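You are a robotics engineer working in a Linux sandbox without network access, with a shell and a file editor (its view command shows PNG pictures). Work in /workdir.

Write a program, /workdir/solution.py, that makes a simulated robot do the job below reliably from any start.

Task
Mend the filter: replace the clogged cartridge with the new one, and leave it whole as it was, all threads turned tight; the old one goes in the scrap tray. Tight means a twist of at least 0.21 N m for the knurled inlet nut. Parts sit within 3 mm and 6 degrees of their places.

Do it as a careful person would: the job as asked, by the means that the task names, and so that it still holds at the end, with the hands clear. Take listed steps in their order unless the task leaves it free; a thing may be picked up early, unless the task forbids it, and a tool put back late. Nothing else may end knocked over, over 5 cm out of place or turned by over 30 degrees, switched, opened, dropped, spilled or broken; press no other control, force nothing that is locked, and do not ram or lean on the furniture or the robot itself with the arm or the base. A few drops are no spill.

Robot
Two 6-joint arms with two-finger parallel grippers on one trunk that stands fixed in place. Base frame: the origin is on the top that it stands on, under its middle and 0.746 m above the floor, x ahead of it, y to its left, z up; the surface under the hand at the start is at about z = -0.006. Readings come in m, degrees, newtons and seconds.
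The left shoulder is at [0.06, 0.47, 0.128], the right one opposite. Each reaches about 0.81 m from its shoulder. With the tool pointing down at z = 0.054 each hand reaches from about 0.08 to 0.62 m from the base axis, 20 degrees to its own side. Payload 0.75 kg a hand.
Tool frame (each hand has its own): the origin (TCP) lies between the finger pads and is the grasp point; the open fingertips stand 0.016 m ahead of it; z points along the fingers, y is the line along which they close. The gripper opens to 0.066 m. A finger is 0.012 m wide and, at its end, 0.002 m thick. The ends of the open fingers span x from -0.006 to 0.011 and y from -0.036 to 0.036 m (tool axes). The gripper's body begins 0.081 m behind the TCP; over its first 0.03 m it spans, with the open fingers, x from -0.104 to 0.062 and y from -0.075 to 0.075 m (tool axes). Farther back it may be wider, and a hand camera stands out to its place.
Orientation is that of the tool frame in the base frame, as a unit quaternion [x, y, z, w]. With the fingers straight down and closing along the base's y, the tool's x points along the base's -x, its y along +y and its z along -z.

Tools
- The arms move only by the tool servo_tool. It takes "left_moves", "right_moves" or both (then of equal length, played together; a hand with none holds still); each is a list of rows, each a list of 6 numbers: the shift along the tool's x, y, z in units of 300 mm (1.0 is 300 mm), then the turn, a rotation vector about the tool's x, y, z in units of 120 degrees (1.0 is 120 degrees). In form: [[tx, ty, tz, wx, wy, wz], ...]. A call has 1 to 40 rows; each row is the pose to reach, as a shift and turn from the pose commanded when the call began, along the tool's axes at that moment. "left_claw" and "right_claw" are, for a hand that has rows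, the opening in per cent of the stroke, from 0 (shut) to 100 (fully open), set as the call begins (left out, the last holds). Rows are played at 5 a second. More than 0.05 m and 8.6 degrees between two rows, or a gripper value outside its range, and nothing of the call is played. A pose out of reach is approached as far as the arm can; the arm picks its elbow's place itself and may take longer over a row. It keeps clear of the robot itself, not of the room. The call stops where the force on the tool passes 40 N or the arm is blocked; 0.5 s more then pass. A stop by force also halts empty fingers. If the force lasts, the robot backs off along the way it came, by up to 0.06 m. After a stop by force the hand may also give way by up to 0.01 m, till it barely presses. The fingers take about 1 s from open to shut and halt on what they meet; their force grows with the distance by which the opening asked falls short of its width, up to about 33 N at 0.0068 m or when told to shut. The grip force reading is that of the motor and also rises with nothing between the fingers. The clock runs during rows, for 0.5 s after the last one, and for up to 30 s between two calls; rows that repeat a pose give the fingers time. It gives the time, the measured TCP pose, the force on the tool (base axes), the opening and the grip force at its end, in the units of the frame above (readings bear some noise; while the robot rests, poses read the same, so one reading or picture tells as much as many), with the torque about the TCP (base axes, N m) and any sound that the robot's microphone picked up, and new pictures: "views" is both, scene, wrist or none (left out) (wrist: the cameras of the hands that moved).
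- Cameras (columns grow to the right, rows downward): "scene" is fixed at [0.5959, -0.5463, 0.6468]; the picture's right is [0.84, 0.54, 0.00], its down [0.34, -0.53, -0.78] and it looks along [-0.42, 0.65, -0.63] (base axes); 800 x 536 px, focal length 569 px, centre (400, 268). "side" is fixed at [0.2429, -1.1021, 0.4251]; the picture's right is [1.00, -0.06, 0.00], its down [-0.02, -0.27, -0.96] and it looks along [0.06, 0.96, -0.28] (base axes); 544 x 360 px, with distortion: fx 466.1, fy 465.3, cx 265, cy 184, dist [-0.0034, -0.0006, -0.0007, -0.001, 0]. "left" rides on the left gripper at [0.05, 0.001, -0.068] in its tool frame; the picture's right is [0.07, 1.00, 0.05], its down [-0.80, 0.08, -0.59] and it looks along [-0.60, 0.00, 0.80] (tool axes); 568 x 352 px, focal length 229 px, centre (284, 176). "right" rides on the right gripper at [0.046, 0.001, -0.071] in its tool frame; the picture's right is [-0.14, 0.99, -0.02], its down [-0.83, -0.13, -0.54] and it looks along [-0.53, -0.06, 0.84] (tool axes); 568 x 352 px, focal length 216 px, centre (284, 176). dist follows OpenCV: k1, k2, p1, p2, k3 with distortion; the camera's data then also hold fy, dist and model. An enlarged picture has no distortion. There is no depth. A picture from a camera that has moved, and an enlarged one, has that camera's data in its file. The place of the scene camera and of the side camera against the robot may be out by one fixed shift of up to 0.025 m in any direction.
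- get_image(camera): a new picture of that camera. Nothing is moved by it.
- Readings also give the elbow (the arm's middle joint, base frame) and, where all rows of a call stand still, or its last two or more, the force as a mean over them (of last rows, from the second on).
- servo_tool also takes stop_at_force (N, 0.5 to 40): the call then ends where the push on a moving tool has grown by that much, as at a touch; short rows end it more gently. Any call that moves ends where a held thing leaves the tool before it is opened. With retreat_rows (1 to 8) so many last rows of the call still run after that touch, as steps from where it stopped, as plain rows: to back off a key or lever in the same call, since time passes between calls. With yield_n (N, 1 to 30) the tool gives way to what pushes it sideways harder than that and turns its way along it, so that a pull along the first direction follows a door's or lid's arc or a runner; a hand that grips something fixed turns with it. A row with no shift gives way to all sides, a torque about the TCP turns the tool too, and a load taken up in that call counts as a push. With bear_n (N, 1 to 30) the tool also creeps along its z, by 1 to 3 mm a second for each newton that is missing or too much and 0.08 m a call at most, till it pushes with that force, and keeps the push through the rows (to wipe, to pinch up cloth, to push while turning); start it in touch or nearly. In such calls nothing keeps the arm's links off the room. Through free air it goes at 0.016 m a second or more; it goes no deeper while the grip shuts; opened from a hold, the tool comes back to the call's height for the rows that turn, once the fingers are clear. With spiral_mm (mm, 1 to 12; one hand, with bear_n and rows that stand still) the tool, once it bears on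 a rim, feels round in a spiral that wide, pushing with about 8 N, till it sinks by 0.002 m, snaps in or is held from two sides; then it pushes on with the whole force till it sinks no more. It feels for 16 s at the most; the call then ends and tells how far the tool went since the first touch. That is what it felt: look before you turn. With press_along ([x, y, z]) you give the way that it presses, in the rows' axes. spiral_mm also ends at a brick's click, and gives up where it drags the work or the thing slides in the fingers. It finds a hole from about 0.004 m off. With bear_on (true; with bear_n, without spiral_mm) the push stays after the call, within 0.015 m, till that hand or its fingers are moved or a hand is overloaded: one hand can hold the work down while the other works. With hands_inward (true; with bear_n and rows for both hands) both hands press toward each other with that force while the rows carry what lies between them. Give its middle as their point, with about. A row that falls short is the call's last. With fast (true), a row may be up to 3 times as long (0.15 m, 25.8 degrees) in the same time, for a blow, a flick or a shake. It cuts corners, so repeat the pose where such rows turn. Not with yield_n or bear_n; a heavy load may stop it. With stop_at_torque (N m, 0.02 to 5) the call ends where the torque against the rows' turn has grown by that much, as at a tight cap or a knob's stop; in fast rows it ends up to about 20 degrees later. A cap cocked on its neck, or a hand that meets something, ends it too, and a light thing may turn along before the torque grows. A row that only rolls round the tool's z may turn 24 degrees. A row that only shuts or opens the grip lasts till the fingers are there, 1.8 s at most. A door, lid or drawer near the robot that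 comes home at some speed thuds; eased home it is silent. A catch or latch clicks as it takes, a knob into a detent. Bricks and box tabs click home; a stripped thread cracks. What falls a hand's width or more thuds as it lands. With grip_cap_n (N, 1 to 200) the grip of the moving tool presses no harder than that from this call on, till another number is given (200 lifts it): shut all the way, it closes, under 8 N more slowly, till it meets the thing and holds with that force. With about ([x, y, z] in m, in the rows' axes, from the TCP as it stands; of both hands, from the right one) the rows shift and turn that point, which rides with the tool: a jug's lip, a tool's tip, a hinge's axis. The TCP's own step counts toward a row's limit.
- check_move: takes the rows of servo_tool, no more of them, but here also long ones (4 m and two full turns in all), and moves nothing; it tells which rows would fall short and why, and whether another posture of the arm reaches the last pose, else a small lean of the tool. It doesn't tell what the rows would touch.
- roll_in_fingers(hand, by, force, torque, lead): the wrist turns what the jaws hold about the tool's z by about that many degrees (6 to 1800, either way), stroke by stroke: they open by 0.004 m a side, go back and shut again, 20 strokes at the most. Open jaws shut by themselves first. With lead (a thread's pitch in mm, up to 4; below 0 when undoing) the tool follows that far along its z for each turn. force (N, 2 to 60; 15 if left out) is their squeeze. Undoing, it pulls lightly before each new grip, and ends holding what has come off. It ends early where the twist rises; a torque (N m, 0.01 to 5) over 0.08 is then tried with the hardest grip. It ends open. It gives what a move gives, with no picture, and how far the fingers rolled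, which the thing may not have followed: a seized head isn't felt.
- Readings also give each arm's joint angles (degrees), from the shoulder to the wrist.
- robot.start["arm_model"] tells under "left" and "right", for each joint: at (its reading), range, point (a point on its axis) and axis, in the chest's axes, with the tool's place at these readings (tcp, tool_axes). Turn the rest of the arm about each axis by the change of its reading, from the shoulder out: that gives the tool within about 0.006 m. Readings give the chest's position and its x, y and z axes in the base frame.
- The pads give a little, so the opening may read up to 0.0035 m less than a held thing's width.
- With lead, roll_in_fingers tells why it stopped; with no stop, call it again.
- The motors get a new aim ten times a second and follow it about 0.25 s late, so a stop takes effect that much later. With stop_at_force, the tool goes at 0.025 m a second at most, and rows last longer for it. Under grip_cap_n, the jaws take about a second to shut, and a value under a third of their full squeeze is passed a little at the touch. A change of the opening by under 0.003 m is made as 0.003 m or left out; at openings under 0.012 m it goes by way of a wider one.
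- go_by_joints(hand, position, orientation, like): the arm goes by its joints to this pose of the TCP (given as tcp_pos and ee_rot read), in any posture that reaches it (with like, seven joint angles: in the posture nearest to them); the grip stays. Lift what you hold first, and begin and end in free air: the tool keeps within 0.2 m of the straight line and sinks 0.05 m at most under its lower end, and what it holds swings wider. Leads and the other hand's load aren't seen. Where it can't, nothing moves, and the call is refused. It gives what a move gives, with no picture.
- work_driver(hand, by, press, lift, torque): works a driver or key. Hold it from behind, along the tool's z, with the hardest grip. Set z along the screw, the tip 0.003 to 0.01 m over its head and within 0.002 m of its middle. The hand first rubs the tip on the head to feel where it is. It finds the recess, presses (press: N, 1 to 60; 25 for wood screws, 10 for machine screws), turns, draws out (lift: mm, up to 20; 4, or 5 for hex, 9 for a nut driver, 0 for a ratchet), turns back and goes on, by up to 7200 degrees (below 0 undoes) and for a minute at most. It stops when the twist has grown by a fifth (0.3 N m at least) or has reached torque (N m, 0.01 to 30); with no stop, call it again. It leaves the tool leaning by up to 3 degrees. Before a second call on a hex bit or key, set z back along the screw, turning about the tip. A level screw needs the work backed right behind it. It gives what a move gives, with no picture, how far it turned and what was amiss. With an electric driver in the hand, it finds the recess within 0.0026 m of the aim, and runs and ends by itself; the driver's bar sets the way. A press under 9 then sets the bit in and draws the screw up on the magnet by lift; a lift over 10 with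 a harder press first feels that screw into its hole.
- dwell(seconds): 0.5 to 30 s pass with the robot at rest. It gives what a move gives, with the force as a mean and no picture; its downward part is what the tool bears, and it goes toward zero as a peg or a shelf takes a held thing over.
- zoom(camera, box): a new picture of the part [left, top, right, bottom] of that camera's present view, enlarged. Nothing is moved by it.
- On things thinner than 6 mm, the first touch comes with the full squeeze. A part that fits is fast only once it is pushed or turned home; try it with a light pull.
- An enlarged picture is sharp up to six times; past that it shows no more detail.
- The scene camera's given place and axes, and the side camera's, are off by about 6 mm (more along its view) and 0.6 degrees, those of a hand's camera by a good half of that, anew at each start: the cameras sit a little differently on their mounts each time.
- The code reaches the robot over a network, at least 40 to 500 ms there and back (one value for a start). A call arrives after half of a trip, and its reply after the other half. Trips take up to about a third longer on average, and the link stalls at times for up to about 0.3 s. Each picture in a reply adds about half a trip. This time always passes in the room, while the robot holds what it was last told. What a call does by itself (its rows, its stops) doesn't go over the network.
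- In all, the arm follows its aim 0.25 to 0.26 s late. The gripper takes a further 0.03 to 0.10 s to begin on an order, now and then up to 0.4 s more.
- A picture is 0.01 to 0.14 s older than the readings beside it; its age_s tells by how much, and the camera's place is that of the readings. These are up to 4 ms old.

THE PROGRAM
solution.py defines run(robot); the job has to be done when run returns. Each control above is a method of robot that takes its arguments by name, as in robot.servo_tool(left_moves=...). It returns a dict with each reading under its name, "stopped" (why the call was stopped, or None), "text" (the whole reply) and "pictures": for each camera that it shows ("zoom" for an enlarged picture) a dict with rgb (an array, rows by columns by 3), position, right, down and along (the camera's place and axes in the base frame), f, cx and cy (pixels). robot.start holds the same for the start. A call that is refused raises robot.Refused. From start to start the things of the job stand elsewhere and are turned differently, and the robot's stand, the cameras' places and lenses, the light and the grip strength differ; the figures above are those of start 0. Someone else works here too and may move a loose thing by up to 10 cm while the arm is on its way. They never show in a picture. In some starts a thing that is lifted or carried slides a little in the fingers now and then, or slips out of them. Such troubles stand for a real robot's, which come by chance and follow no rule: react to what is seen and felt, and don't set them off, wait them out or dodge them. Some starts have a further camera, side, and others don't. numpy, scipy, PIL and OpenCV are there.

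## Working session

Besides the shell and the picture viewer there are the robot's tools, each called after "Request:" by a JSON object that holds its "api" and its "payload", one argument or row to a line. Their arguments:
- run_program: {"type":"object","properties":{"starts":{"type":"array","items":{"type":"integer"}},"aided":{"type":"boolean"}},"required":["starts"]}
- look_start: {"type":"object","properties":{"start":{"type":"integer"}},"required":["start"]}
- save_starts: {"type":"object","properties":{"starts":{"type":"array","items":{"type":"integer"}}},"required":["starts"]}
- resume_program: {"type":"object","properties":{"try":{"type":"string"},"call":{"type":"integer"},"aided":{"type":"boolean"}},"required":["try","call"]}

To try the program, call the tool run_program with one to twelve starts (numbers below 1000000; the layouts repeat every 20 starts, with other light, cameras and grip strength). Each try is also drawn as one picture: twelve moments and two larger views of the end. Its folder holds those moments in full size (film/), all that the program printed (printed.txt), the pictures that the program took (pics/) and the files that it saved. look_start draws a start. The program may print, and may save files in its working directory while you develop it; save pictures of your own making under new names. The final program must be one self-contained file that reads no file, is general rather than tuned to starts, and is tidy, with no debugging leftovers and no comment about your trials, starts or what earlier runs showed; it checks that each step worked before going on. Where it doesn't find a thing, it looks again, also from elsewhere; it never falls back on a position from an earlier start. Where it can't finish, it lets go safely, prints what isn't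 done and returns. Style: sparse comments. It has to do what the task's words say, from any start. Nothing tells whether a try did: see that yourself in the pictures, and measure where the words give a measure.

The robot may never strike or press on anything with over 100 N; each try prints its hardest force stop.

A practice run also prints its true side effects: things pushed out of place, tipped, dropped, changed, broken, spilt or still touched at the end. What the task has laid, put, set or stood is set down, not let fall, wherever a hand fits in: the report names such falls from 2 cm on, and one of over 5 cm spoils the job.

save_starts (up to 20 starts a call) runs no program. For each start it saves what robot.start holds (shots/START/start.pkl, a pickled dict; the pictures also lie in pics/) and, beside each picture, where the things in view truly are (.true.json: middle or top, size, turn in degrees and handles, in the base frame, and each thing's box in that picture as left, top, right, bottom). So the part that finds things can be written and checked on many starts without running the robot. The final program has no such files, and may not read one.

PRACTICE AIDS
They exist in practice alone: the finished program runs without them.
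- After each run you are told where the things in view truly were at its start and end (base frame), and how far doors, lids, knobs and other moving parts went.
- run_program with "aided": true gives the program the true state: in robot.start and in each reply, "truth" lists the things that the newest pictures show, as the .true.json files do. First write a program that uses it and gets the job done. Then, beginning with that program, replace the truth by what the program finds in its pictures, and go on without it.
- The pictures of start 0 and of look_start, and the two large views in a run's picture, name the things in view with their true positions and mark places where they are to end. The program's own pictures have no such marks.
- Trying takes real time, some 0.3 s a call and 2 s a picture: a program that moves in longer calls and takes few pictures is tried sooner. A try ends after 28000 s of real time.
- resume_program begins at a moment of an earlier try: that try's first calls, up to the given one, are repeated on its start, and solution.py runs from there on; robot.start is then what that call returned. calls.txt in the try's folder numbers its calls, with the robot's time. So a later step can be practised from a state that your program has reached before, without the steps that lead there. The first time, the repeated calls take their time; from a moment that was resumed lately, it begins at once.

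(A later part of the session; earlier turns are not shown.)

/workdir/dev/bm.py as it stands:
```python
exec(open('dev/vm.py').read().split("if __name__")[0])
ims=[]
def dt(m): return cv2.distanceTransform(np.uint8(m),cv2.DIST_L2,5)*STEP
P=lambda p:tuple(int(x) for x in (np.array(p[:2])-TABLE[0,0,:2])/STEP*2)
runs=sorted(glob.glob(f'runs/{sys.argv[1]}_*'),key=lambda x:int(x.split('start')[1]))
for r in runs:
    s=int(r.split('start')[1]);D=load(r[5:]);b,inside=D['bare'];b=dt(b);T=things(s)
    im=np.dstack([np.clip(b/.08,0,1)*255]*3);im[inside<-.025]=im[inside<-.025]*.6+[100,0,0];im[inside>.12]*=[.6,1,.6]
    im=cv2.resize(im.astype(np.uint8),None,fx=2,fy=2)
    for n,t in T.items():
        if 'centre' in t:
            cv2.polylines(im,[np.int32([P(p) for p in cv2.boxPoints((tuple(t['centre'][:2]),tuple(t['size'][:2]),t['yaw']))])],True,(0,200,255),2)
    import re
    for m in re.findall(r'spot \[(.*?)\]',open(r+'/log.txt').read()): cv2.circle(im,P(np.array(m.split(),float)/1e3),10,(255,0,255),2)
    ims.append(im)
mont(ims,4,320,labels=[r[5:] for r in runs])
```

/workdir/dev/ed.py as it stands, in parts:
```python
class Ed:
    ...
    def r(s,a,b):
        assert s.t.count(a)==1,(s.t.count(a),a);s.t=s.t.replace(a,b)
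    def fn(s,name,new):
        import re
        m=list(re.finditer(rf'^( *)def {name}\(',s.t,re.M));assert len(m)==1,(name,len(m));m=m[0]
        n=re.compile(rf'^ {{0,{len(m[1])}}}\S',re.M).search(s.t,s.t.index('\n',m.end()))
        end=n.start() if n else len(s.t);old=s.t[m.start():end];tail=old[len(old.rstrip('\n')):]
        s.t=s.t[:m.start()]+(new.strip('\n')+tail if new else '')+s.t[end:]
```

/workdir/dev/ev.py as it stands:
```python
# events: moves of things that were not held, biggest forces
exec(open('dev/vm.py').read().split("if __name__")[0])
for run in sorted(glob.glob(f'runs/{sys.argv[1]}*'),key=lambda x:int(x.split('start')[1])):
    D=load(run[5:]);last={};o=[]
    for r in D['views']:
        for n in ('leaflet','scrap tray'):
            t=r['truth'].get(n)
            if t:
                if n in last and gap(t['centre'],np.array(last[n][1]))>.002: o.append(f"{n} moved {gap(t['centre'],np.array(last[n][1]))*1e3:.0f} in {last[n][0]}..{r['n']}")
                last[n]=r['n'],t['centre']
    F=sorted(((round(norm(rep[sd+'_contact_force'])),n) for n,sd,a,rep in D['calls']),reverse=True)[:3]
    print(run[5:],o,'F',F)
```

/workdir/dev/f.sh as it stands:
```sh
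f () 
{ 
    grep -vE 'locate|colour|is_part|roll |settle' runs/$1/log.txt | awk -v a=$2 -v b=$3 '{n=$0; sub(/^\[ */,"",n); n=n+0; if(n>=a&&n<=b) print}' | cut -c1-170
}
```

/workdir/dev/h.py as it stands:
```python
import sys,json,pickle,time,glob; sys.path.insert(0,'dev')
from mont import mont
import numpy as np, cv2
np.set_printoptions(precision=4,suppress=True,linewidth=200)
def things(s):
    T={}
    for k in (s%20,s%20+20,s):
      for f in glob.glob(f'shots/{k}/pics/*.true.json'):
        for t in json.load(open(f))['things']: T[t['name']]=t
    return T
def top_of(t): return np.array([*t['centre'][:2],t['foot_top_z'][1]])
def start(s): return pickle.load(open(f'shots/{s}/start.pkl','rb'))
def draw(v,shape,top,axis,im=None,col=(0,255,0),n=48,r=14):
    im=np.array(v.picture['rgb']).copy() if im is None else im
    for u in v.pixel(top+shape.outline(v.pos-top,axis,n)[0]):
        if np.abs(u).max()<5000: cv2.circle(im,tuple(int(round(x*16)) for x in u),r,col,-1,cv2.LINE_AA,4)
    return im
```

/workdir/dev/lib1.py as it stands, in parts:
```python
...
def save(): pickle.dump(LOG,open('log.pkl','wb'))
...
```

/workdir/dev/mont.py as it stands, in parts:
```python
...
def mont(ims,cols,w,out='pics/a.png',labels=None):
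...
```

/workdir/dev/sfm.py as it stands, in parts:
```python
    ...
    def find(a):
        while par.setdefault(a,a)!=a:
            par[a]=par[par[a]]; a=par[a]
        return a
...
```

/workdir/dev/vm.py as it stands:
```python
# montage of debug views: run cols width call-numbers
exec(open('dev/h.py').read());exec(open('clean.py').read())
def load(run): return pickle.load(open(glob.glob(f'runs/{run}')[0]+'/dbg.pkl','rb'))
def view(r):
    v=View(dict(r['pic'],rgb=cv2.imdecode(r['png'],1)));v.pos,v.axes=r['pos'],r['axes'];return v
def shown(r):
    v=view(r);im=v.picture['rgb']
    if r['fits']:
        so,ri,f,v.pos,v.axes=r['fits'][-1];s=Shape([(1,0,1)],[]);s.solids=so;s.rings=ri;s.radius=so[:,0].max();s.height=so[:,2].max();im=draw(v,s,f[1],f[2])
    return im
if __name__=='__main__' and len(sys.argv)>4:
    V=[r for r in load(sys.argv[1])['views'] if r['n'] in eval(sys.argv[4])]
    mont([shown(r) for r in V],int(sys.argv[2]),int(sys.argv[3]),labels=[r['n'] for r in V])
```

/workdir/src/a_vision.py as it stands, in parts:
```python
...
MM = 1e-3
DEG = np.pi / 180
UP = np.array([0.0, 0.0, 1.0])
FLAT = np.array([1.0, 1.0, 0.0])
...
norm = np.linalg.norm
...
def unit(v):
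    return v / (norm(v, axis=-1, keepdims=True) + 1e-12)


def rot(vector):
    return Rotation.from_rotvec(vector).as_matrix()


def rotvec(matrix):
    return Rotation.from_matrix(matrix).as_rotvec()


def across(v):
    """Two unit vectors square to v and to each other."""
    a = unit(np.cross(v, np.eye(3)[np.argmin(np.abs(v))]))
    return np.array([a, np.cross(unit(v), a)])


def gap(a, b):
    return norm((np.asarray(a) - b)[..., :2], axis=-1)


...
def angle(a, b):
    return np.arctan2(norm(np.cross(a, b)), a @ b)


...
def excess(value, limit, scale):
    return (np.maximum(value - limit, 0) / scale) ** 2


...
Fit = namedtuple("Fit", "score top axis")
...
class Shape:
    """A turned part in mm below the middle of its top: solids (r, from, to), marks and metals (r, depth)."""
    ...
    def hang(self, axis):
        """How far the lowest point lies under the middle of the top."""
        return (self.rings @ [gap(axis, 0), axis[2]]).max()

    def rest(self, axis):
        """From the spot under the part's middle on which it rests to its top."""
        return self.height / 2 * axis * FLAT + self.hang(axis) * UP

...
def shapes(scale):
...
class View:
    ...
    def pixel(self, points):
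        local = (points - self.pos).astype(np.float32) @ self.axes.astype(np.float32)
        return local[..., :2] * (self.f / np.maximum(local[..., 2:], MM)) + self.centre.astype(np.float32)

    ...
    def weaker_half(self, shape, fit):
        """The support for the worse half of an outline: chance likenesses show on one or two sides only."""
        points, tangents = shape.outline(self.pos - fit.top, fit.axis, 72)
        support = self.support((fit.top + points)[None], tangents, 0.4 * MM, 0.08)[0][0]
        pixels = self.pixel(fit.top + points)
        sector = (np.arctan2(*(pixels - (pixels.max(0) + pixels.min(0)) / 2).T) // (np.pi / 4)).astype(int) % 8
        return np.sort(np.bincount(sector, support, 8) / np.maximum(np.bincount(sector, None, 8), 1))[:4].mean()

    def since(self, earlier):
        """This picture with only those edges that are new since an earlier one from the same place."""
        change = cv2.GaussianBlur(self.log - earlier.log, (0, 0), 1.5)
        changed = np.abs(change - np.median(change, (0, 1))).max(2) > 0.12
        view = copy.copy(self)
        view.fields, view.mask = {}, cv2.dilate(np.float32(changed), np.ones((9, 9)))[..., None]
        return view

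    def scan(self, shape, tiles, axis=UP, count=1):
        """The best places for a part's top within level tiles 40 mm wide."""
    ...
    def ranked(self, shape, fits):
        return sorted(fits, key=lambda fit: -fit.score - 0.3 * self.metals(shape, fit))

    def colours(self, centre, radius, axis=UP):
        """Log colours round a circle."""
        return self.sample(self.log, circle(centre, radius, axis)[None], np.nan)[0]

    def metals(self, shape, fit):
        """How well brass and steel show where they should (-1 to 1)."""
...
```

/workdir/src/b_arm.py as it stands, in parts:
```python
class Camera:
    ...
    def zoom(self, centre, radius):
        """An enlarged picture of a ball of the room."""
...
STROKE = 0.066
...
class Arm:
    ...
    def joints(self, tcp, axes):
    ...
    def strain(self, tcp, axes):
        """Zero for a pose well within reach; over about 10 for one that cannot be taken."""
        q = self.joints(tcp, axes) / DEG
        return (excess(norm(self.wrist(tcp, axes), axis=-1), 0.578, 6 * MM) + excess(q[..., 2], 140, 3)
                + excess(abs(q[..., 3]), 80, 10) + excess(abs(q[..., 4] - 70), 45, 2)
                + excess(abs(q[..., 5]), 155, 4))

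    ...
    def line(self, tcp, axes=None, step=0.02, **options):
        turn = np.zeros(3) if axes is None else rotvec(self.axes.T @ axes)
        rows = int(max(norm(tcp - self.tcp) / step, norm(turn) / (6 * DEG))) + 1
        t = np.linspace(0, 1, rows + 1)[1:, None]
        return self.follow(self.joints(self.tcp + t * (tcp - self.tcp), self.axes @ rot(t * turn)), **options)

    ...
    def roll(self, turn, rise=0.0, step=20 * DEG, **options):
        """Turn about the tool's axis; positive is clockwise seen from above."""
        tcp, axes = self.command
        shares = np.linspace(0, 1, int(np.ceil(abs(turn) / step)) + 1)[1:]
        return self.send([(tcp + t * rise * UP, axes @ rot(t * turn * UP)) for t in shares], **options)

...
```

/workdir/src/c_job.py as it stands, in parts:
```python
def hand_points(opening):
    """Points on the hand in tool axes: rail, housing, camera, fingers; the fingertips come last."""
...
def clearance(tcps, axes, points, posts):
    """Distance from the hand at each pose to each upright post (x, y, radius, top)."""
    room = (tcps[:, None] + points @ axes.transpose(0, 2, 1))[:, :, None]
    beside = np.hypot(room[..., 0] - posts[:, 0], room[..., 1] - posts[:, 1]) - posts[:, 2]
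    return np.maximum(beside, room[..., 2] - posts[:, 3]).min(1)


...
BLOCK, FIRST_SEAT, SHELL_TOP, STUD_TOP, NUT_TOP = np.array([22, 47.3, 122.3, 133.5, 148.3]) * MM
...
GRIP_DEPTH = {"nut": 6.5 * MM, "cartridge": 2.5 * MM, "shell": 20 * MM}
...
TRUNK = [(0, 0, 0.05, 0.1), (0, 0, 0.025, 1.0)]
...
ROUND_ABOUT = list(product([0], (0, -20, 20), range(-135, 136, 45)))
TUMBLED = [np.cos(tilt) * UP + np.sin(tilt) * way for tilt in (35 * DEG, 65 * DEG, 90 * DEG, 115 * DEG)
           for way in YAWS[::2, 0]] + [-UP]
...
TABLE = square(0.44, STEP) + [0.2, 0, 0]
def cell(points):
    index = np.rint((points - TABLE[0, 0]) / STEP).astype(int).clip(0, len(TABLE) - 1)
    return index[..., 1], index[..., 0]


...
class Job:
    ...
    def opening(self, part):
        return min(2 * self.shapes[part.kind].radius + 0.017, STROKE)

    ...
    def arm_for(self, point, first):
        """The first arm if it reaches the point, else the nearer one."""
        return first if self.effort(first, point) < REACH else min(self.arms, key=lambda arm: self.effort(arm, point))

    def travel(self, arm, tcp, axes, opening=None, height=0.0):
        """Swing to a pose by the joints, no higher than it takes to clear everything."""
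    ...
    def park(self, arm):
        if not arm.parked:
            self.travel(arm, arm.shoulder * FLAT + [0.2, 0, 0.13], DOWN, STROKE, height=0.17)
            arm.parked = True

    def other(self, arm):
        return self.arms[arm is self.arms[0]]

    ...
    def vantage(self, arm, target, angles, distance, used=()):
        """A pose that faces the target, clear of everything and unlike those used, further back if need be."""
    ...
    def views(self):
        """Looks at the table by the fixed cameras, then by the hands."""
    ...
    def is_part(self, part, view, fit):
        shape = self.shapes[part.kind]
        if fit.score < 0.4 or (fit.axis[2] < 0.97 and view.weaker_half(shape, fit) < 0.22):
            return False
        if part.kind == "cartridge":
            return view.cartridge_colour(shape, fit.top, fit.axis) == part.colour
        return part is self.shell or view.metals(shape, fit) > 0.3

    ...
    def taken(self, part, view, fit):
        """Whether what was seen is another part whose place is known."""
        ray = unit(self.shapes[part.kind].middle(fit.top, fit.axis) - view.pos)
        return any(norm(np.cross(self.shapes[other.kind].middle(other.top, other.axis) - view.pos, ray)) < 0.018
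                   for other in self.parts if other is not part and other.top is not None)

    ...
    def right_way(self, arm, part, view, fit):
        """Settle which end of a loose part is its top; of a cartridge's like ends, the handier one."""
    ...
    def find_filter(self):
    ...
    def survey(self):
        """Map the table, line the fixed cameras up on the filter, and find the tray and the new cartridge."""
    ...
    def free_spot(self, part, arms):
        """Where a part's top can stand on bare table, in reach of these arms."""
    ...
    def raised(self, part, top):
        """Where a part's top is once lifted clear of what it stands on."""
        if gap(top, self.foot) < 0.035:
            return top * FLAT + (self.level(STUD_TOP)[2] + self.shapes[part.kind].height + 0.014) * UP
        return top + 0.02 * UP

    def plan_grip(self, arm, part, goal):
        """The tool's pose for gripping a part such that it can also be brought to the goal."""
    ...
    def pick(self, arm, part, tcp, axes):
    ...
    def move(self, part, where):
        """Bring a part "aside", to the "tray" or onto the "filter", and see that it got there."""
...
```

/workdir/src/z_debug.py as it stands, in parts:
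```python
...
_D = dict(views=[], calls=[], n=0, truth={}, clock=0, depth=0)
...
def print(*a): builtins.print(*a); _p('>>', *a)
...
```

```bash
cd /workdir && python3 - <<'E'
import sys; sys.path.insert(0,'dev')
from ed import Ed
with Ed('a_vision.py') as e:
    e.r('(27.5, 63), (27.5, 67), (23.8, 81)','(27.5, 69.2), (27.5, 73.2), (24.6, 81)')
    e.r('(27.5, 89), (27.5, 93)','(27.5, 96), (27.5, 100)')
    e.fn('recognise','''
    def recognise(self, shape, foot, axes):
        """The pose of a part that rests about here; the first of the axes is the likeliest."""
        likely, *others = (Fit(*self.scan(shape, foot + shape.rest(axis), axis)[0], axis) for axis in axes)
        starts = [likely] + self.ranked(shape, others)[:8]
        return self.ranked(shape, [self.fit(shape, top, axis, across(axis)) for _, top, axis in starts])[0]
''')
with Ed('c_job.py') as e:
    e.r('''        self.tried = []  # grips taken so far
''','')
    e.r('''        self.lost = False

''','''        self.lost = False
        self.misses = []  # closing directions of the grips that have failed in a row

''')
    e.r('''        posts = list(TRUNK)
''','''        posts = TRUNK + [(*arm.shoulder[:2], 0.08, arm.shoulder[2]) for arm in self.arms]
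''')
    e.fn('awkwardness','''
    def awkwardness(self, arm, tcps, axes, opening, without=None):
        points, posts = hand_points(opening), self.posts(without)
        room = clearance(tcps, axes, points, posts)
        body = tcps[:, None] + points[:-8] @ axes.transpose(0, 2, 1) - self.table * UP
        roof = (self.inland[cell(body)] + 0.7 * np.maximum(body[..., 2], 0.06)).min(1)
        return (arm.strain(tcps, axes) + 0.1 * arm.joints(tcps, axes)[:, 5] ** 2
                + excess(-room, -0.022, 0.01).sum(1) + excess(-room, 0, 2 * MM) @ (posts[:, 3] > self.table + 0.03)
                + excess(-body[..., 2].min(1), -0.012, 3 * MM) + np.minimum(excess(-roof, -0.03, 0.02), 3))
''')
    e.r('''        points, posts = hand_points(max(arm.width, opening or 0)), self.posts(arm.held)
''','''        points = hand_points(max(arm.width, opening or 0))
        posts = np.vstack([self.posts(arm.held), (0, 0, np.inf, self.table)])
''')
    e.fn('candidates','''
    def candidates(self, view, shape, axes=(UP,), above=0.0, near=UP, within=np.inf):
        """Likely poses of a part in a picture, each looked at enlarged, and the shift that puts it on the table."""
        tiles = TABLE[::10, ::10].reshape(-1, 3) + (self.table + above) * UP
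        pixels, size = view.pixel(tiles), view.log.shape[1::-1]
        reached = np.min([gap(tiles, arm.shoulder) for arm in self.arms], 0) < REACH + 0.05
        shown = ((pixels > -50) & (pixels - 50 < size)).all(1)
        tiles = tiles[reached & shown & (self.inland[cell(tiles)] > -0.05) & (gap(tiles, near) < within + 0.03)]
        found = [Fit(*peak, axis) for axis in axes for peak in view.scan(shape, tiles + shape.rest(axis), axis, 6)]
        found = view.ranked(shape, [fit for fit in found if fit.score > 0.26])
        for _ in range(6):
            if not found:
                return
            _, top, axis = found[0]
            middle = shape.middle(top, axis)
            close = view.camera.zoom(middle, shape.height / 2 + 0.035)
            fit = close.recognise(shape, top - shape.rest(axis), [axis, *axes])
            ray = fit.top - close.pos
            stretch = (self.table + above + shape.hang(fit.axis) - fit.top[2]) / ray[2]
            if abs(stretch) < 0.15 and self.inland[cell(middle)] > -0.025:
                yield close, fit, stretch * ray
            found = [other for other in found if gap(shape.middle(other.top, other.axis), middle) > 0.025]
''')
    e.fn('likely_places','''
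    def finds(self, part, view, axes, **region):
        for close, fit, shift in self.candidates(view, self.shapes[part.kind], axes, **region):
            if self.is_part(part, close, fit) and (fit.score > 0.68 or not self.taken(part, close, fit)):
                yield close, fit, shift

    def likely_places(self, part):
        for view in self.views():
            changes = view.since(view.camera.first) if view.camera.first else view
            for source, axes in ((view, (UP,)), (changes, TUMBLED)):
                for _, fit, shift in sorted(self.finds(part, source, axes), key=lambda find: -find[1].score):
                    yield fit.top + shift - self.shapes[part.kind].rest(fit.axis)
''')
    e.r('''            if any(self.confirm(part, top - self.shapes[part.kind].rest(axis), axis)
                   for _, top, axis in self.likely_places(part)):''','''            if any(self.confirm(part, place, 0.05) for place in self.likely_places(part)):''')
    e.fn('confirm','''
    def confirm(self, part, place, within):
        """Look for a part near a place with a hand's camera, till two looks from different sides agree."""
        shape, arm = self.shapes[part.kind], self.arm_for(place, self.main)
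        used, seen = [], []
        while len(used) < min(len(seen) + 2, 5):
            pose = self.vantage(arm, place, ROUND_ABOUT, (0.14 if seen else 0.21) + shape.height, used)
            if not pose:
                break
            used.append(pose)
            self.park(self.other(arm))
            self.travel(arm, *pose, STROKE, height=0 if seen else 0.2)
            view = arm.camera.zoom(place + shape.height / 2 * UP, shape.height / 2 + within + 0.02)
            for close, fit, shift in islice(self.finds(part, view, [UP, *TUMBLED], near=place, within=within), 1):
                _, top, axis = self.right_way(arm, part, close, fit)
                top, within = (top, 0.02) if arm.calibrated else (top + shift, 0.04)
                place = top - shape.rest(axis)
                for earlier, way in seen:
                    same = abs(way @ axis) if part.kind == "cartridge" else way @ axis
                    if same > 0.93 and gap(earlier, place) < within:
                        part.top, part.axis, part.lost = top, axis, False
                        return True
                seen.append((place, axis))
        return False
''')
    e.r('''            for _, fit, mark in self.candidates(view, shape, above=NUT_TOP - shape.height):
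                if fit.score > 0.38 and angle(fit.axis, UP) < 12 * DEG:
''','''            for _, fit, shift in self.candidates(view, shape, above=NUT_TOP - shape.height):
                if fit.score > 0.38 and angle(fit.axis, UP) < 12 * DEG:
                    mark = fit.top + shift
''')
    e.r('''            for other, place, turn in self.tried:
                if other is part and norm(place - tcp) < 0.015:
                    cost += 3 * (norm(rotvec(axes @ turn.T), axis=1) < 15 * DEG)
''','''            for closing in part.misses:
                cost += 6 * (abs(axes[:, :, 1] @ closing) > 0.9) + 4 * abs(lean)
''')
    e.r('''            widest = shape.solids[shape.solids[:, 0].argmax()]
            tcp = part.top - widest[1:].mean() * part.axis + 6 * MM * UP
''','''            tcp = part.top - SIDE_GRIP[part.kind] * part.axis + 6 * MM * UP
''')
    e.r('''REACH = 0.615
''','''SIDE_GRIP = {"nut": 19 * MM, "cartridge": 11.5 * MM, "shell": 30 * MM}
REACH = 0.615
''')
    e.r('''        self.tried.append((part, tcp, axes))
''','''        part.misses.append(axes[:, 1])
''')
    e.r('''        part.lost = False
        if part in self.stack:
''','''        part.lost, part.misses = False, []
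        if part in self.stack:
''')
    e.r('''            if arm.tcp[2] - tcp[2] > 0.012:
''','''            if arm.tcp[2] - tcp[2] > 0.011:
                if part not in self.stack:
                    self.rake(arm, part)
''')
    e.r('''    def lift(self''','''    def rake(self, arm, part):
        """Draw a part away from whatever it lies against, with the inside of a finger."""
        posts = self.posts(part)
        nearest = posts[(gap(posts[:, :3], arm.tcp) - posts[:, 2]).argmin(), :3]
        away = self.tray - arm.tcp if gap(arm.tcp, self.tray) < 0.055 else arm.tcp - nearest
        way = unit(arm.axes[:, 1] * FLAT)
        arm.line(arm.tcp + 2 * MM * UP, free=False)
        arm.line(arm.tcp + 0.03 * np.sign(away @ way) * way, step=2 * MM, free=False)

    def lift(self''')
    e.r('''            if cost.min() < 8 or angle(upward, -UP) < 30 * DEG:
                return axes[cost.argmin()]
''','''            if cost.min() < 8 or angle(upward, -UP) < 30 * DEG:
                # Should it topple, the next grip has to come from the opposite side.
                opposite = np.roll(cost, len(cost) // 2).clip(0, 12)
                return axes[(cost + 0.5 * (slant > 20 * DEG) * opposite).argmin()]
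''')
    e.r('self.confirm(part, last, part.axis)','self.confirm(part, last, 0.1)')
with Ed('a_vision.py') as e: e.r('import chain, product','import chain, islice, product')
with Ed('z_debug.py') as e:
    e.r('f = r[0]; _fit','f = r; _fit')
E
cat > dev/drill.py <<'E'
_rng = np.random.default_rng()
def _drop(j, part):
    arm = j.main; goal = j.free_spot(part, [arm])
    tcp, axes = j.plan_grip(arm, part, goal)
    j.travel(arm, tcp + (GRIP_DEPTH[part.kind] + .042) * UP, axes, j.opening(part)); j.pick(arm, part, tcp, axes)
    out = unit((goal - j.foot) * FLAT); out = rot(_rng.uniform(-1, 1) * UP) @ out
    top = j.raised(part, j.foot) + out * _rng.uniform(0.03, .11) - _rng.uniform(0, .06) * UP * (part is not j.nut)
    j.travel(arm, top - axes @ part.grip[0], axes)
    arm.held = None; h = arm.tcp - j.foot
    arm.line(arm.tcp + out * .03, axes @ rot(_rng.normal(size=3) * [0.1, .35, .3]), step=8 * MM, free=False, claw=STROKE)
    part.lost, part.top = True, arm.tcp; print('DROP', part, h * 1e3)
def _mend(j):
    j.find_filter(); j.survey(); j.move(j.nut, 'aside')
    for part, n in _PLAN(j):
        for i in range(n):
            if _D['clock'] > 1700: return
            if part in j.stack: j.move(part, 'aside')
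            try: _drop(j, part)
            except Retry as e: print(e)
            j.move(part, 'aside')
Job.mend = _mend
_PLAN = lambda j: [(j.nut, 7), (j.shell, 3)]
E
sh build.sh dev/drill.py
```

```text
(no output)
```

Request:
{"api": "run_program", "payload": {
  "starts": [1,4,9],
  "aided": true
}}

```text
start 1: the program ran to its end; ended at 1713 s after 818 calls; force stops 0; side effects: sf nut was dropped, not set down; picture: runs/019_start1/film.png
truly, at the start (base frame, m): new cartridge middle [0.101, -0.025, 0.006], turned 69.0 degrees; filter shell middle [0.254, 0.14, 0.075], turned -93.0 degrees; knurled inlet nut middle [0.254, 0.14, 0.131], turned -173.0 degrees; scrap top [0.272, -0.014, -0.002], turned -77.0 degrees; scrap tray middle [0.272, -0.014, 0.005], turned -77.0 degrees; leaflet middle [0.499, 0.146, 0.125], turned -80.0 degrees
truly, at the end (base frame, m): mineral cartridge middle [0.254, 0.14, 0.052], turned -93.0 degrees; new cartridge middle [0.101, -0.025, 0.006], turned 69.0 degrees; carbon cartridge middle [0.254, 0.14, 0.098], turned -93.0 degrees; filter shell middle [0.281, 0.272, 0.034], turned -123.0 degrees; knurled inlet nut middle [0.118, 0.175, 0.007], turned -154.0 degrees; clogged cartridge middle [0.254, 0.14, 0.075], turned -93.0 degrees; scrap top [0.272, -0.014, -0.002], turned -77.0 degrees; leaflet middle [0.557, 0.146, 0.125], turned -92.0 degrees
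DROP nut [-22.  -16.  159.6]
DROP nut [-35.1  41.  164.2]
DROP nut [-23.9 -20.3 160.7]
DROP nut [-95.3 -28.1 161.7]
DROP nut [-67.3 -48.5 163.5]
DROP nut [-65.5 -12.3 164.6]
DROP nut [-23.1 -15.7 163.9]
DROP shell [ 47.   56.5 161.6]
The filter is mended; the nut took 0.00 N m.

start 4: the program ran to its end; ended at 2705 s after 1011 calls; force stops 0; side effects: sf nut was dropped, not set down; picture: runs/019_start4/film.png
truly, at the start (base frame, m): new cartridge middle [0.356, -0.061, 0.004], turned 28.0 degrees; filter shell middle [0.268, 0.108, 0.073], turned -87.0 degrees; knurled inlet nut middle [0.268, 0.108, 0.127], turned -115.0 degrees; scrap top [0.216, -0.042, -0.003], turned 156.0 degrees; scrap tray middle [0.216, -0.042, 0.003], turned 156.0 degrees; leaflet middle [0.588, 0.027, 0.125], turned -86.0 degrees
truly, at the end (base frame, m): new cartridge middle [0.356, -0.061, 0.004], turned 28.0 degrees; filter shell middle [0.268, 0.108, 0.073], turned -87.0 degrees; knurled inlet nut middle [0.268, 0.402, 0.007], turned 109.0 degrees; scrap top [0.216, -0.042, -0.003], turned 156.0 degrees
DROP nut [-25.8  30.8 163.5]
DROP nut [-33.7  69.6 159.7]
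the nut is not where it was
the nut slipped out of the fingers
DROP nut [-101.    28.9  164.2]
DROP nut [-61.4  25.4 162.1]
DROP nut [-18.1  61.7 163.8]
Stopped: the nut is nowhere to be seen. Not done: open the filter, put the clogged cartridge in the scrap tray, fit the new cartridge, close the filter, tighten the nut.

start 9: the program ran to its end; ended at 2617 s after 853 calls; force stops 0; side effects: sf nut was dropped, not set down; picture: runs/019_start9/film.png
truly, at the start (base frame, m): new cartridge middle [0.278, 0.036, 0.002], turned -61.0 degrees; filter shell middle [0.229, 0.122, 0.074], turned -84.0 degrees; knurled inlet nut middle [0.229, 0.122, 0.13], turned 118.0 degrees; scrap top [0.307, -0.149, -0.006], turned -82.0 degrees; scrap tray middle [0.307, -0.149, 0.001], turned -82.0 degrees; leaflet middle [0.565, 0.199, 0.133], turned -83.0 degrees
truly, at the end (base frame, m): new cartridge middle [0.278, 0.036, 0.002], turned -61.0 degrees; filter shell middle [0.229, 0.122, 0.074], turned -84.0 degrees; knurled inlet nut middle [0.183, 0.499, 0.004], turned 58.0 degrees; scrap top [0.307, -0.149, -0.006], turned -82.0 degrees; scrap tray middle [0.307, -0.149, 0.001], turned -82.0 degrees; leaflet middle [0.608, 0.213, 0.133], turned -84.0 degrees
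DROP nut [-85.9  31.1 169. ]
DROP nut [-54.7 -13.5 170.1]
DROP nut [-21.5  59.9 168.6]
Stopped: the nut is nowhere to be seen. Not done: open the filter, put the clogged cartridge in the scrap tray, fit the new cartridge, close the filter, tighten the nut.
```

```bash
cd /workdir; . dev/f.sh; python3 dev/ev.py 019; for s in 1 4 9; do echo == $s; f 019_start$s 100 2000 | grep -E 'confirmed|>>|SEARCH' | awk '!/not confirmed/{c=0} /not confirmed/{c++} c<4' | cut -c1-130; done
```

```text
019_start1 ['leaflet moved 34 in 273..275', 'leaflet moved 24 in 457..459'] F [(25, 330), (23, 121), (22, 631)]
019_start4 [] F [(23, 132), (22, 298), (22, 213)]
019_start9 ['leaflet moved 45 in 628..630'] F [(24, 213), (24, 127), (23, 140)]
== 1
[163   327] >> DROP nut [-22.  -16.  159.6]
[181   358]    not confirmed TRUE [([0.141, -0.091, 0.007], 0)]
[181   358]   SEARCH nut
[193   408]     confirmed [126.9 -95.7   3.3] [0. 0. 1.] TRUE [([0.141, -0.091, 0.007], 0)]
[236   478] >> DROP nut [-35.1  41.  164.2]
[254   508]    not confirmed TRUE [([0.345, 0.267, 0.009], 117)]
[254   508]   SEARCH nut
[273   580]     confirmed [335.2 259.9   7.5] [ 0.9  0.  -0.4] TRUE [([0.345, 0.267, 0.009], 117)]
[308   658]    confirmed [ 85.2 161.7   1.4] [-0.  0.  1.] TRUE [([0.094, 0.164, 0.007], 0)]
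[350   725] >> DROP nut [-23.9 -20.3 160.7]
[358   745]    confirmed [160.7  32.8   5. ] [0. 0. 1.] TRUE [([0.174, 0.037, 0.007], 0)]
[398   813] >> DROP nut [-95.3 -28.1 161.7]
[416   844]    not confirmed TRUE [([0.137, 0.019, 0.009], 117)]
[416   844]   SEARCH nut
[441   934]     not confirmed TRUE [([0.137, 0.019, 0.009], 117)]
[465   997]     not confirmed TRUE [([0.137, 0.019, 0.009], 117)]
[479  1049]     confirmed [123.5  16.7   7.8] [ 0.2  0.9 -0.5] TRUE [([0.137, 0.019, 0.009], 117)]
[511  1120]    confirmed [ 83.7 165.1   1.7] [-0.  0.  1.] TRUE [([0.093, 0.167, 0.007], 0)]
[553  1187] >> DROP nut [-67.3 -48.5 163.5]
[561  1210]    confirmed [91.2 78.   4.2] [ 0. -0.  1.] TRUE [([0.105, 0.081, 0.007], 0)]
[601  1287] >> DROP nut [-65.5 -12.3 164.6]
[609  1310]    confirmed [164.5 128.2   2.1] [-0.  0.  1.] TRUE [([0.175, 0.131, 0.007], 0)]
[652  1386] >> DROP nut [-23.1 -15.7 163.9]
[670  1438]    confirmed [92.9 42.2  0.3] [-0. -0.  1.] TRUE [([0.105, 0.045, 0.007], 0)]
[742  1560] >> DROP shell [ 47.   56.5 161.6]
[750  1582]    confirmed [337.3 268.5  15.2] [0.5 0.9 0. ] TRUE [([0.346, 0.272, 0.022], 90)]
[785  1658]    confirmed [273.6 263.6  32. ] [-0. -0.  1.] TRUE [([0.283, 0.268, 0.034], 0)]
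[816  1706] >> The filter is mended; the nut took 0.00 N m.
== 4
[171   307] >> DROP nut [-25.8  30.8 163.5]
[187   352]    confirmed [105.5 254.6   4.3] [0. 0. 1.] TRUE [([0.112, 0.257, 0.005], 0)]
[233   410] >> DROP nut [-33.7  69.6 159.7]
[241   430]    confirmed [229.4 199.5   2. ] [-0. -0.  1.] TRUE [([0.234, 0.203, 0.005], 0)]
[243   436] >> the nut is not where it was
[251   461]    confirmed [284.1 222.    2.9] [-0.  0.  1.] TRUE [([0.289, 0.226, 0.005], 0)]
[267   490] >> the nut slipped out of the fingers
[275   512]    confirmed [133.5 196.4   1.4] [-0. -0.  1.] TRUE [([0.143, 0.199, 0.005], 0)]
[320   573] >> DROP nut [-101.    28.9  164.2]
[328   593]    confirmed [104.9  85.3   1.7] [ 0. -0.  1.] TRUE [([0.116, 0.088, 0.005], 0)]
[372   664] >> DROP nut [-61.4  25.4 162.1]
[390   691]    not confirmed TRUE [([0.027, 0.122, 0.005], 0)]
[390   691]   SEARCH nut
[403   737]     confirmed [ 20.2 120.    3.2] [-0.  0.  1.] TRUE [([0.027, 0.122, 0.005], 0)]
[441   804] >> DROP nut [-18.1  61.7 163.8]
[459   832]    not confirmed TRUE [([0.268, 0.402, 0.007], 117)]
[459   832]   SEARCH nut
[602  1330]     not confirmed TRUE [([0.268, 0.402, 0.007], 117)]
[622  1379]     not confirmed TRUE [([0.268, 0.402, 0.007], 117)]
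[804  1965]     not confirmed TRUE [([0.268, 0.402, 0.007], 117)]
[1009  2697] >> Stopped: the nut is nowhere to be seen. Not done: open the filter, put the clogged cartridge in the scrap tray, fi
== 9
[179   367] >> DROP nut [-85.9  31.1 169. ]
[187   389]    confirmed [124.4 178.2   8.6] [-0.8  0.6 -0. ] TRUE [([0.118, 0.175, 0.007], 90)]
[266   522] >> DROP nut [-54.7 -13.5 170.1]
[288   563]    not confirmed TRUE [([-0.004, 0.091, 0.004], 0)]
[288   563]   SEARCH nut
[302   618]     confirmed [ 2.8 93.9  2.6] [-0.  0.  1.] TRUE [([-0.004, 0.091, 0.004], 0)]
[346   696] >> DROP nut [-21.5  59.9 168.6]
[364   728]    not confirmed TRUE [([0.183, 0.499, 0.004], 0)]
[364   728]   SEARCH nut
[634  1738]     not confirmed TRUE [([0.183, 0.499, 0.004], 0)]
[717  2087]     not confirmed TRUE [([0.183, 0.499, 0.004], 0)]
[733  2150]     not confirmed TRUE [([0.183, 0.499, 0.004], 0)]
[851  2608] >> Stopped: the nut is nowhere to be seen. Not done: open the filter, put the clogged cartridge in the scrap tray, fit
```

```bash
cd /workdir && . dev/f.sh; sed -i "s/D=load(r\[5:\]);b,inside=D\['bare'\]/D=load(r[5:])\n    if not D['bare']: continue\n    b,inside=D['bare']/" dev/bm.py; sed -i "s/glob.glob(f'runs\/{sys.argv\[1\]}_\*')/[x[:-8] for x in glob.glob(f'runs\/{sys.argv[1]}_*\/dbg.pkl')]/" dev/bm.py; python3 dev/bm.py '01[79]'; f 019_start1 455 459; f 019_start9 626 630
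```

```text
[455   950]    recognise side 0.68 m 0.37 [602.2 389.1   3.2] axis [ 0.9 -0.2  0.4]
[455   950]    CONFIRM nut [596.4 384.2  -8. ] 0.05
[627  1723]      recognise left 0.47 m 0.99 [504.1 181.2 -17.9] axis [ 0.9 -0.2  0.3]
[628  1723]      recognise left 0.49 m 0.94 [530.1 183.5 -11.6] axis [-0.9  0.  -0.5]
```

View /workdir/pics/a.png

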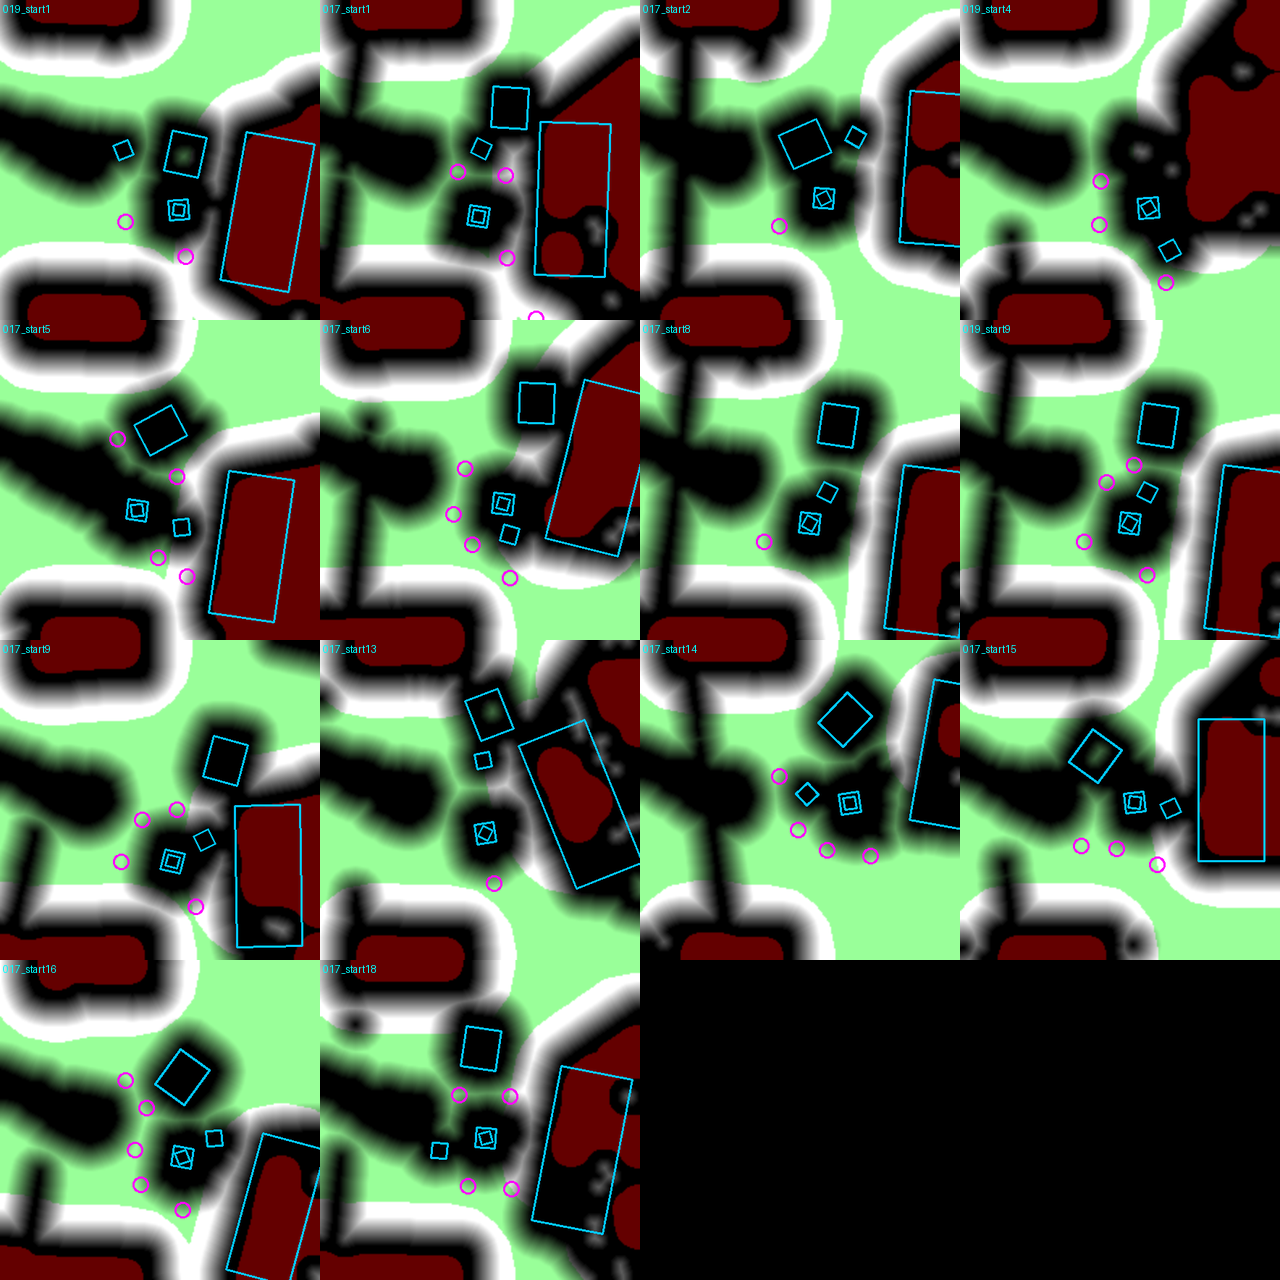

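```bash
cd /workdir && cat > dev/nr.py <<'E'
exec(open('dev/vm.py').read().split("if __name__")[0])
np.set_printoptions(precision=2)
R=[]
for run in sorted(glob.glob('runs/01[89]_*/dbg.pkl')):
    D=pickle.load(open(run,'rb'))
    for r in D['views']:
        if len(r['fits'])<3 or len(r['fits'][-1][0])!=2 or r['held']=='nut': continue
        f=r['fits'][-1];fit=Fit(*f[2])
        if fit.score<.3: continue
        v=view(r);v.pos,v.axes=f[3:];sh=shapes(r['scale'])['nut']
        t=r['truth'].get('knurled inlet nut');real=False
        if t and 'box' in t:
            b=np.array(t['box']);u=v.pixel(sh.middle(fit.top,fit.axis));on=norm(u-(b[:2]+b[2:])/2)<.3*(b[2]-b[0])
            real=int(on)+int(on and abs(angle(fit.axis,UP)/DEG-t['tilt'])<15)
        R.append(dict(run=run[5:-8],n=r['n'],cam=r['cam'],real=real,fit=tuple(fit),rec={k:r[k] for k in('pic','png','scale')},pos=v.pos,axes=v.axes))
pickle.dump(R,open('/tmp/nr.pkl','wb'));print(len(R),[sum(r['real']==k for r in R) for k in range(3)])
E
python3 dev/nr.py; cat > dev/nr2.py <<'E'
exec(open('dev/vm.py').read().split("if __name__")[0])
np.set_printoptions(precision=2)
R=pickle.load(open('/tmp/nr.pkl','rb'));X=[]
for r in R:
    v=view(dict(r['rec'],pos=r['pos'],axes=r['axes']));k=r['rec']['scale'];sh=shapes(k)['nut'];fit=Fit(*r['fit'])
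    air=Shape([(9.85, 0.4, 13), (15.8, 13.3, 26)],[],k,[],[(14,3),(14,-4)])
    red,_,blue=v.colours(fit.top-.005*fit.axis,.018,fit.top-v.pos).T
    X.append([r['real'],fit.axis[2],fit.score,v.weaker_half(sh,fit),v.metals(sh,fit),np.mean(red-blue>.55)])
X=np.array(X);np.save('/tmp/nr.npy',X)
for name,m in (('real up',(X[:,0]==2)&(X[:,1]>.97)),('real tumbled',(X[:,0]==2)&(X[:,1]<=.97)),('wrong pose',X[:,0]==1),('fake up',(X[:,0]==0)&(X[:,1]>.97)&(X[:,4]>.3)),('fake tumbled',(X[:,0]==0)&(X[:,1]<=.97)&(X[:,4]>.3))):
    print(name,m.sum());print(np.percentile(X[m,2:],[0,5,50,95,100],axis=0).T)
E
python3 dev/nr2.py
```

```text
625 [625, 0, 0]
real up 0Traceback (most recent call last):
  File "/workdir/dev/nr2.py", line 11, in <module>
    print(name,m.sum());print(np.percentile(X[m,2:],[0,5,50,95,100],axis=0).T)
                              ~~~~~~~~~~~~~^^^^^^^^^^^^^^^^^^^^^^^^^^^^^^^^
    return _quantile_unchecked(
        a, q, axis, out, overwrite_input, method, keepdims, weights)
    return _ureduce(a,
                    func=_quantile_ureduce_func,
    ...<5 lines>...
                    overwrite_input=overwrite_input,
                    method=method)
    r = func(a, **kwargs)
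    result = _quantile(arr,
                       quantiles=q,
    ...<2 lines>...
                       out=out,
                       weights=wgt)
    slices_having_nans = np.isnan(arr[-1, ...])
                                  ~~~^^^^^^^^^
IndexError: index -1 is out of bounds for axis 0 with size 0
```

```bash
cd /workdir && python3 - <<'E'
t=open('dev/nr.py').read()
t=t.replace("if t and 'box' in t:","if t:").replace("b=np.array(t['box']);u=v.pixel(sh.middle(fit.top,fit.axis));on=norm(u-(b[:2]+b[2:])/2)<.3*(b[2]-b[0])","on=norm(np.cross(unit(sh.middle(fit.top,fit.axis)-v.pos),t['centre']-v.pos))<.024")
open('dev/nr.py','w').write(t)
E
python3 dev/nr.py; python3 dev/nr2.py; python3 - <<'E'
exec(open('/workdir/dev/vm.py').read().split("if __name__")[0])
R=pickle.load(open('/tmp/nr.pkl','rb'));X=np.load('/tmp/nr.npy')
key=X[:,2]+X[:,3]
a=[i for i in np.argsort(key) if X[i,0]==2][:12]+[i for i in np.argsort(-key) if X[i,0]==1][:6]+[i for i in np.argsort(-key) if X[i,0]==0 and X[i,4]>.3][:18]
ims=[]
for i in a:
    r=R[i];v=view(dict(r['rec'],pos=r['pos'],axes=r['axes']));sh=shapes(r['rec']['scale'])['nut'];f=Fit(*r['fit'])
    c=sh.middle(f.top,f.axis);u=v.pixel(c);h=v.f*.03/norm(c-v.pos);M=np.array([[125/h,0,125-u[0]*125/h],[0,125/h,125-u[1]*125/h]])
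    ims.append(cv2.warpAffine(draw(v,sh,f.top,f.axis,n=30),M,(250,250)))
mont(ims,6,250,labels=[f"{int(X[i,0])} {R[i]['run'][2:3]}/{R[i]['run'][9:]} {R[i]['n']} {X[i,2]:.2f} {X[i,3]:.2f} {X[i,4]:.2f} {X[i,5]:.1f}" for i in a])
E
```

```text
625 [448, 9, 168]
real up 89
[[0.55 0.61 0.71 0.76 0.8 ]
 [0.34 0.44 0.57 0.67 0.76]
 [0.69 0.78 0.91 0.97 0.99]
 [0.   0.   0.   0.04 0.12]]
real tumbled 79
[[ 0.35  0.4   0.48  0.59  0.62]
 [-0.18 -0.06  0.3   0.54  0.56]
 [ 0.7   0.72  0.8   0.97  0.99]
 [ 0.    0.    0.38  0.54  0.54]]
wrong pose 9
[[0.4  0.41 0.45 0.54 0.58]
 [0.   0.03 0.3  0.37 0.41]
 [0.4  0.41 0.58 0.94 0.94]
 [0.   0.   0.   0.   0.  ]]
fake up 32
[[ 0.3   0.31  0.37  0.41  0.42]
 [-0.01  0.18  0.29  0.33  0.34]
 [ 0.38  0.41  0.64  0.84  0.84]
 [ 0.    0.    0.    0.3   1.  ]]
fake tumbled 306
[[ 0.3   0.31  0.38  0.54  0.79]
 [-0.03  0.01  0.13  0.37  0.73]
 [ 0.3   0.38  0.81  0.99  0.99]
 [ 0.    0.    0.33  0.71  1.  ]]
```

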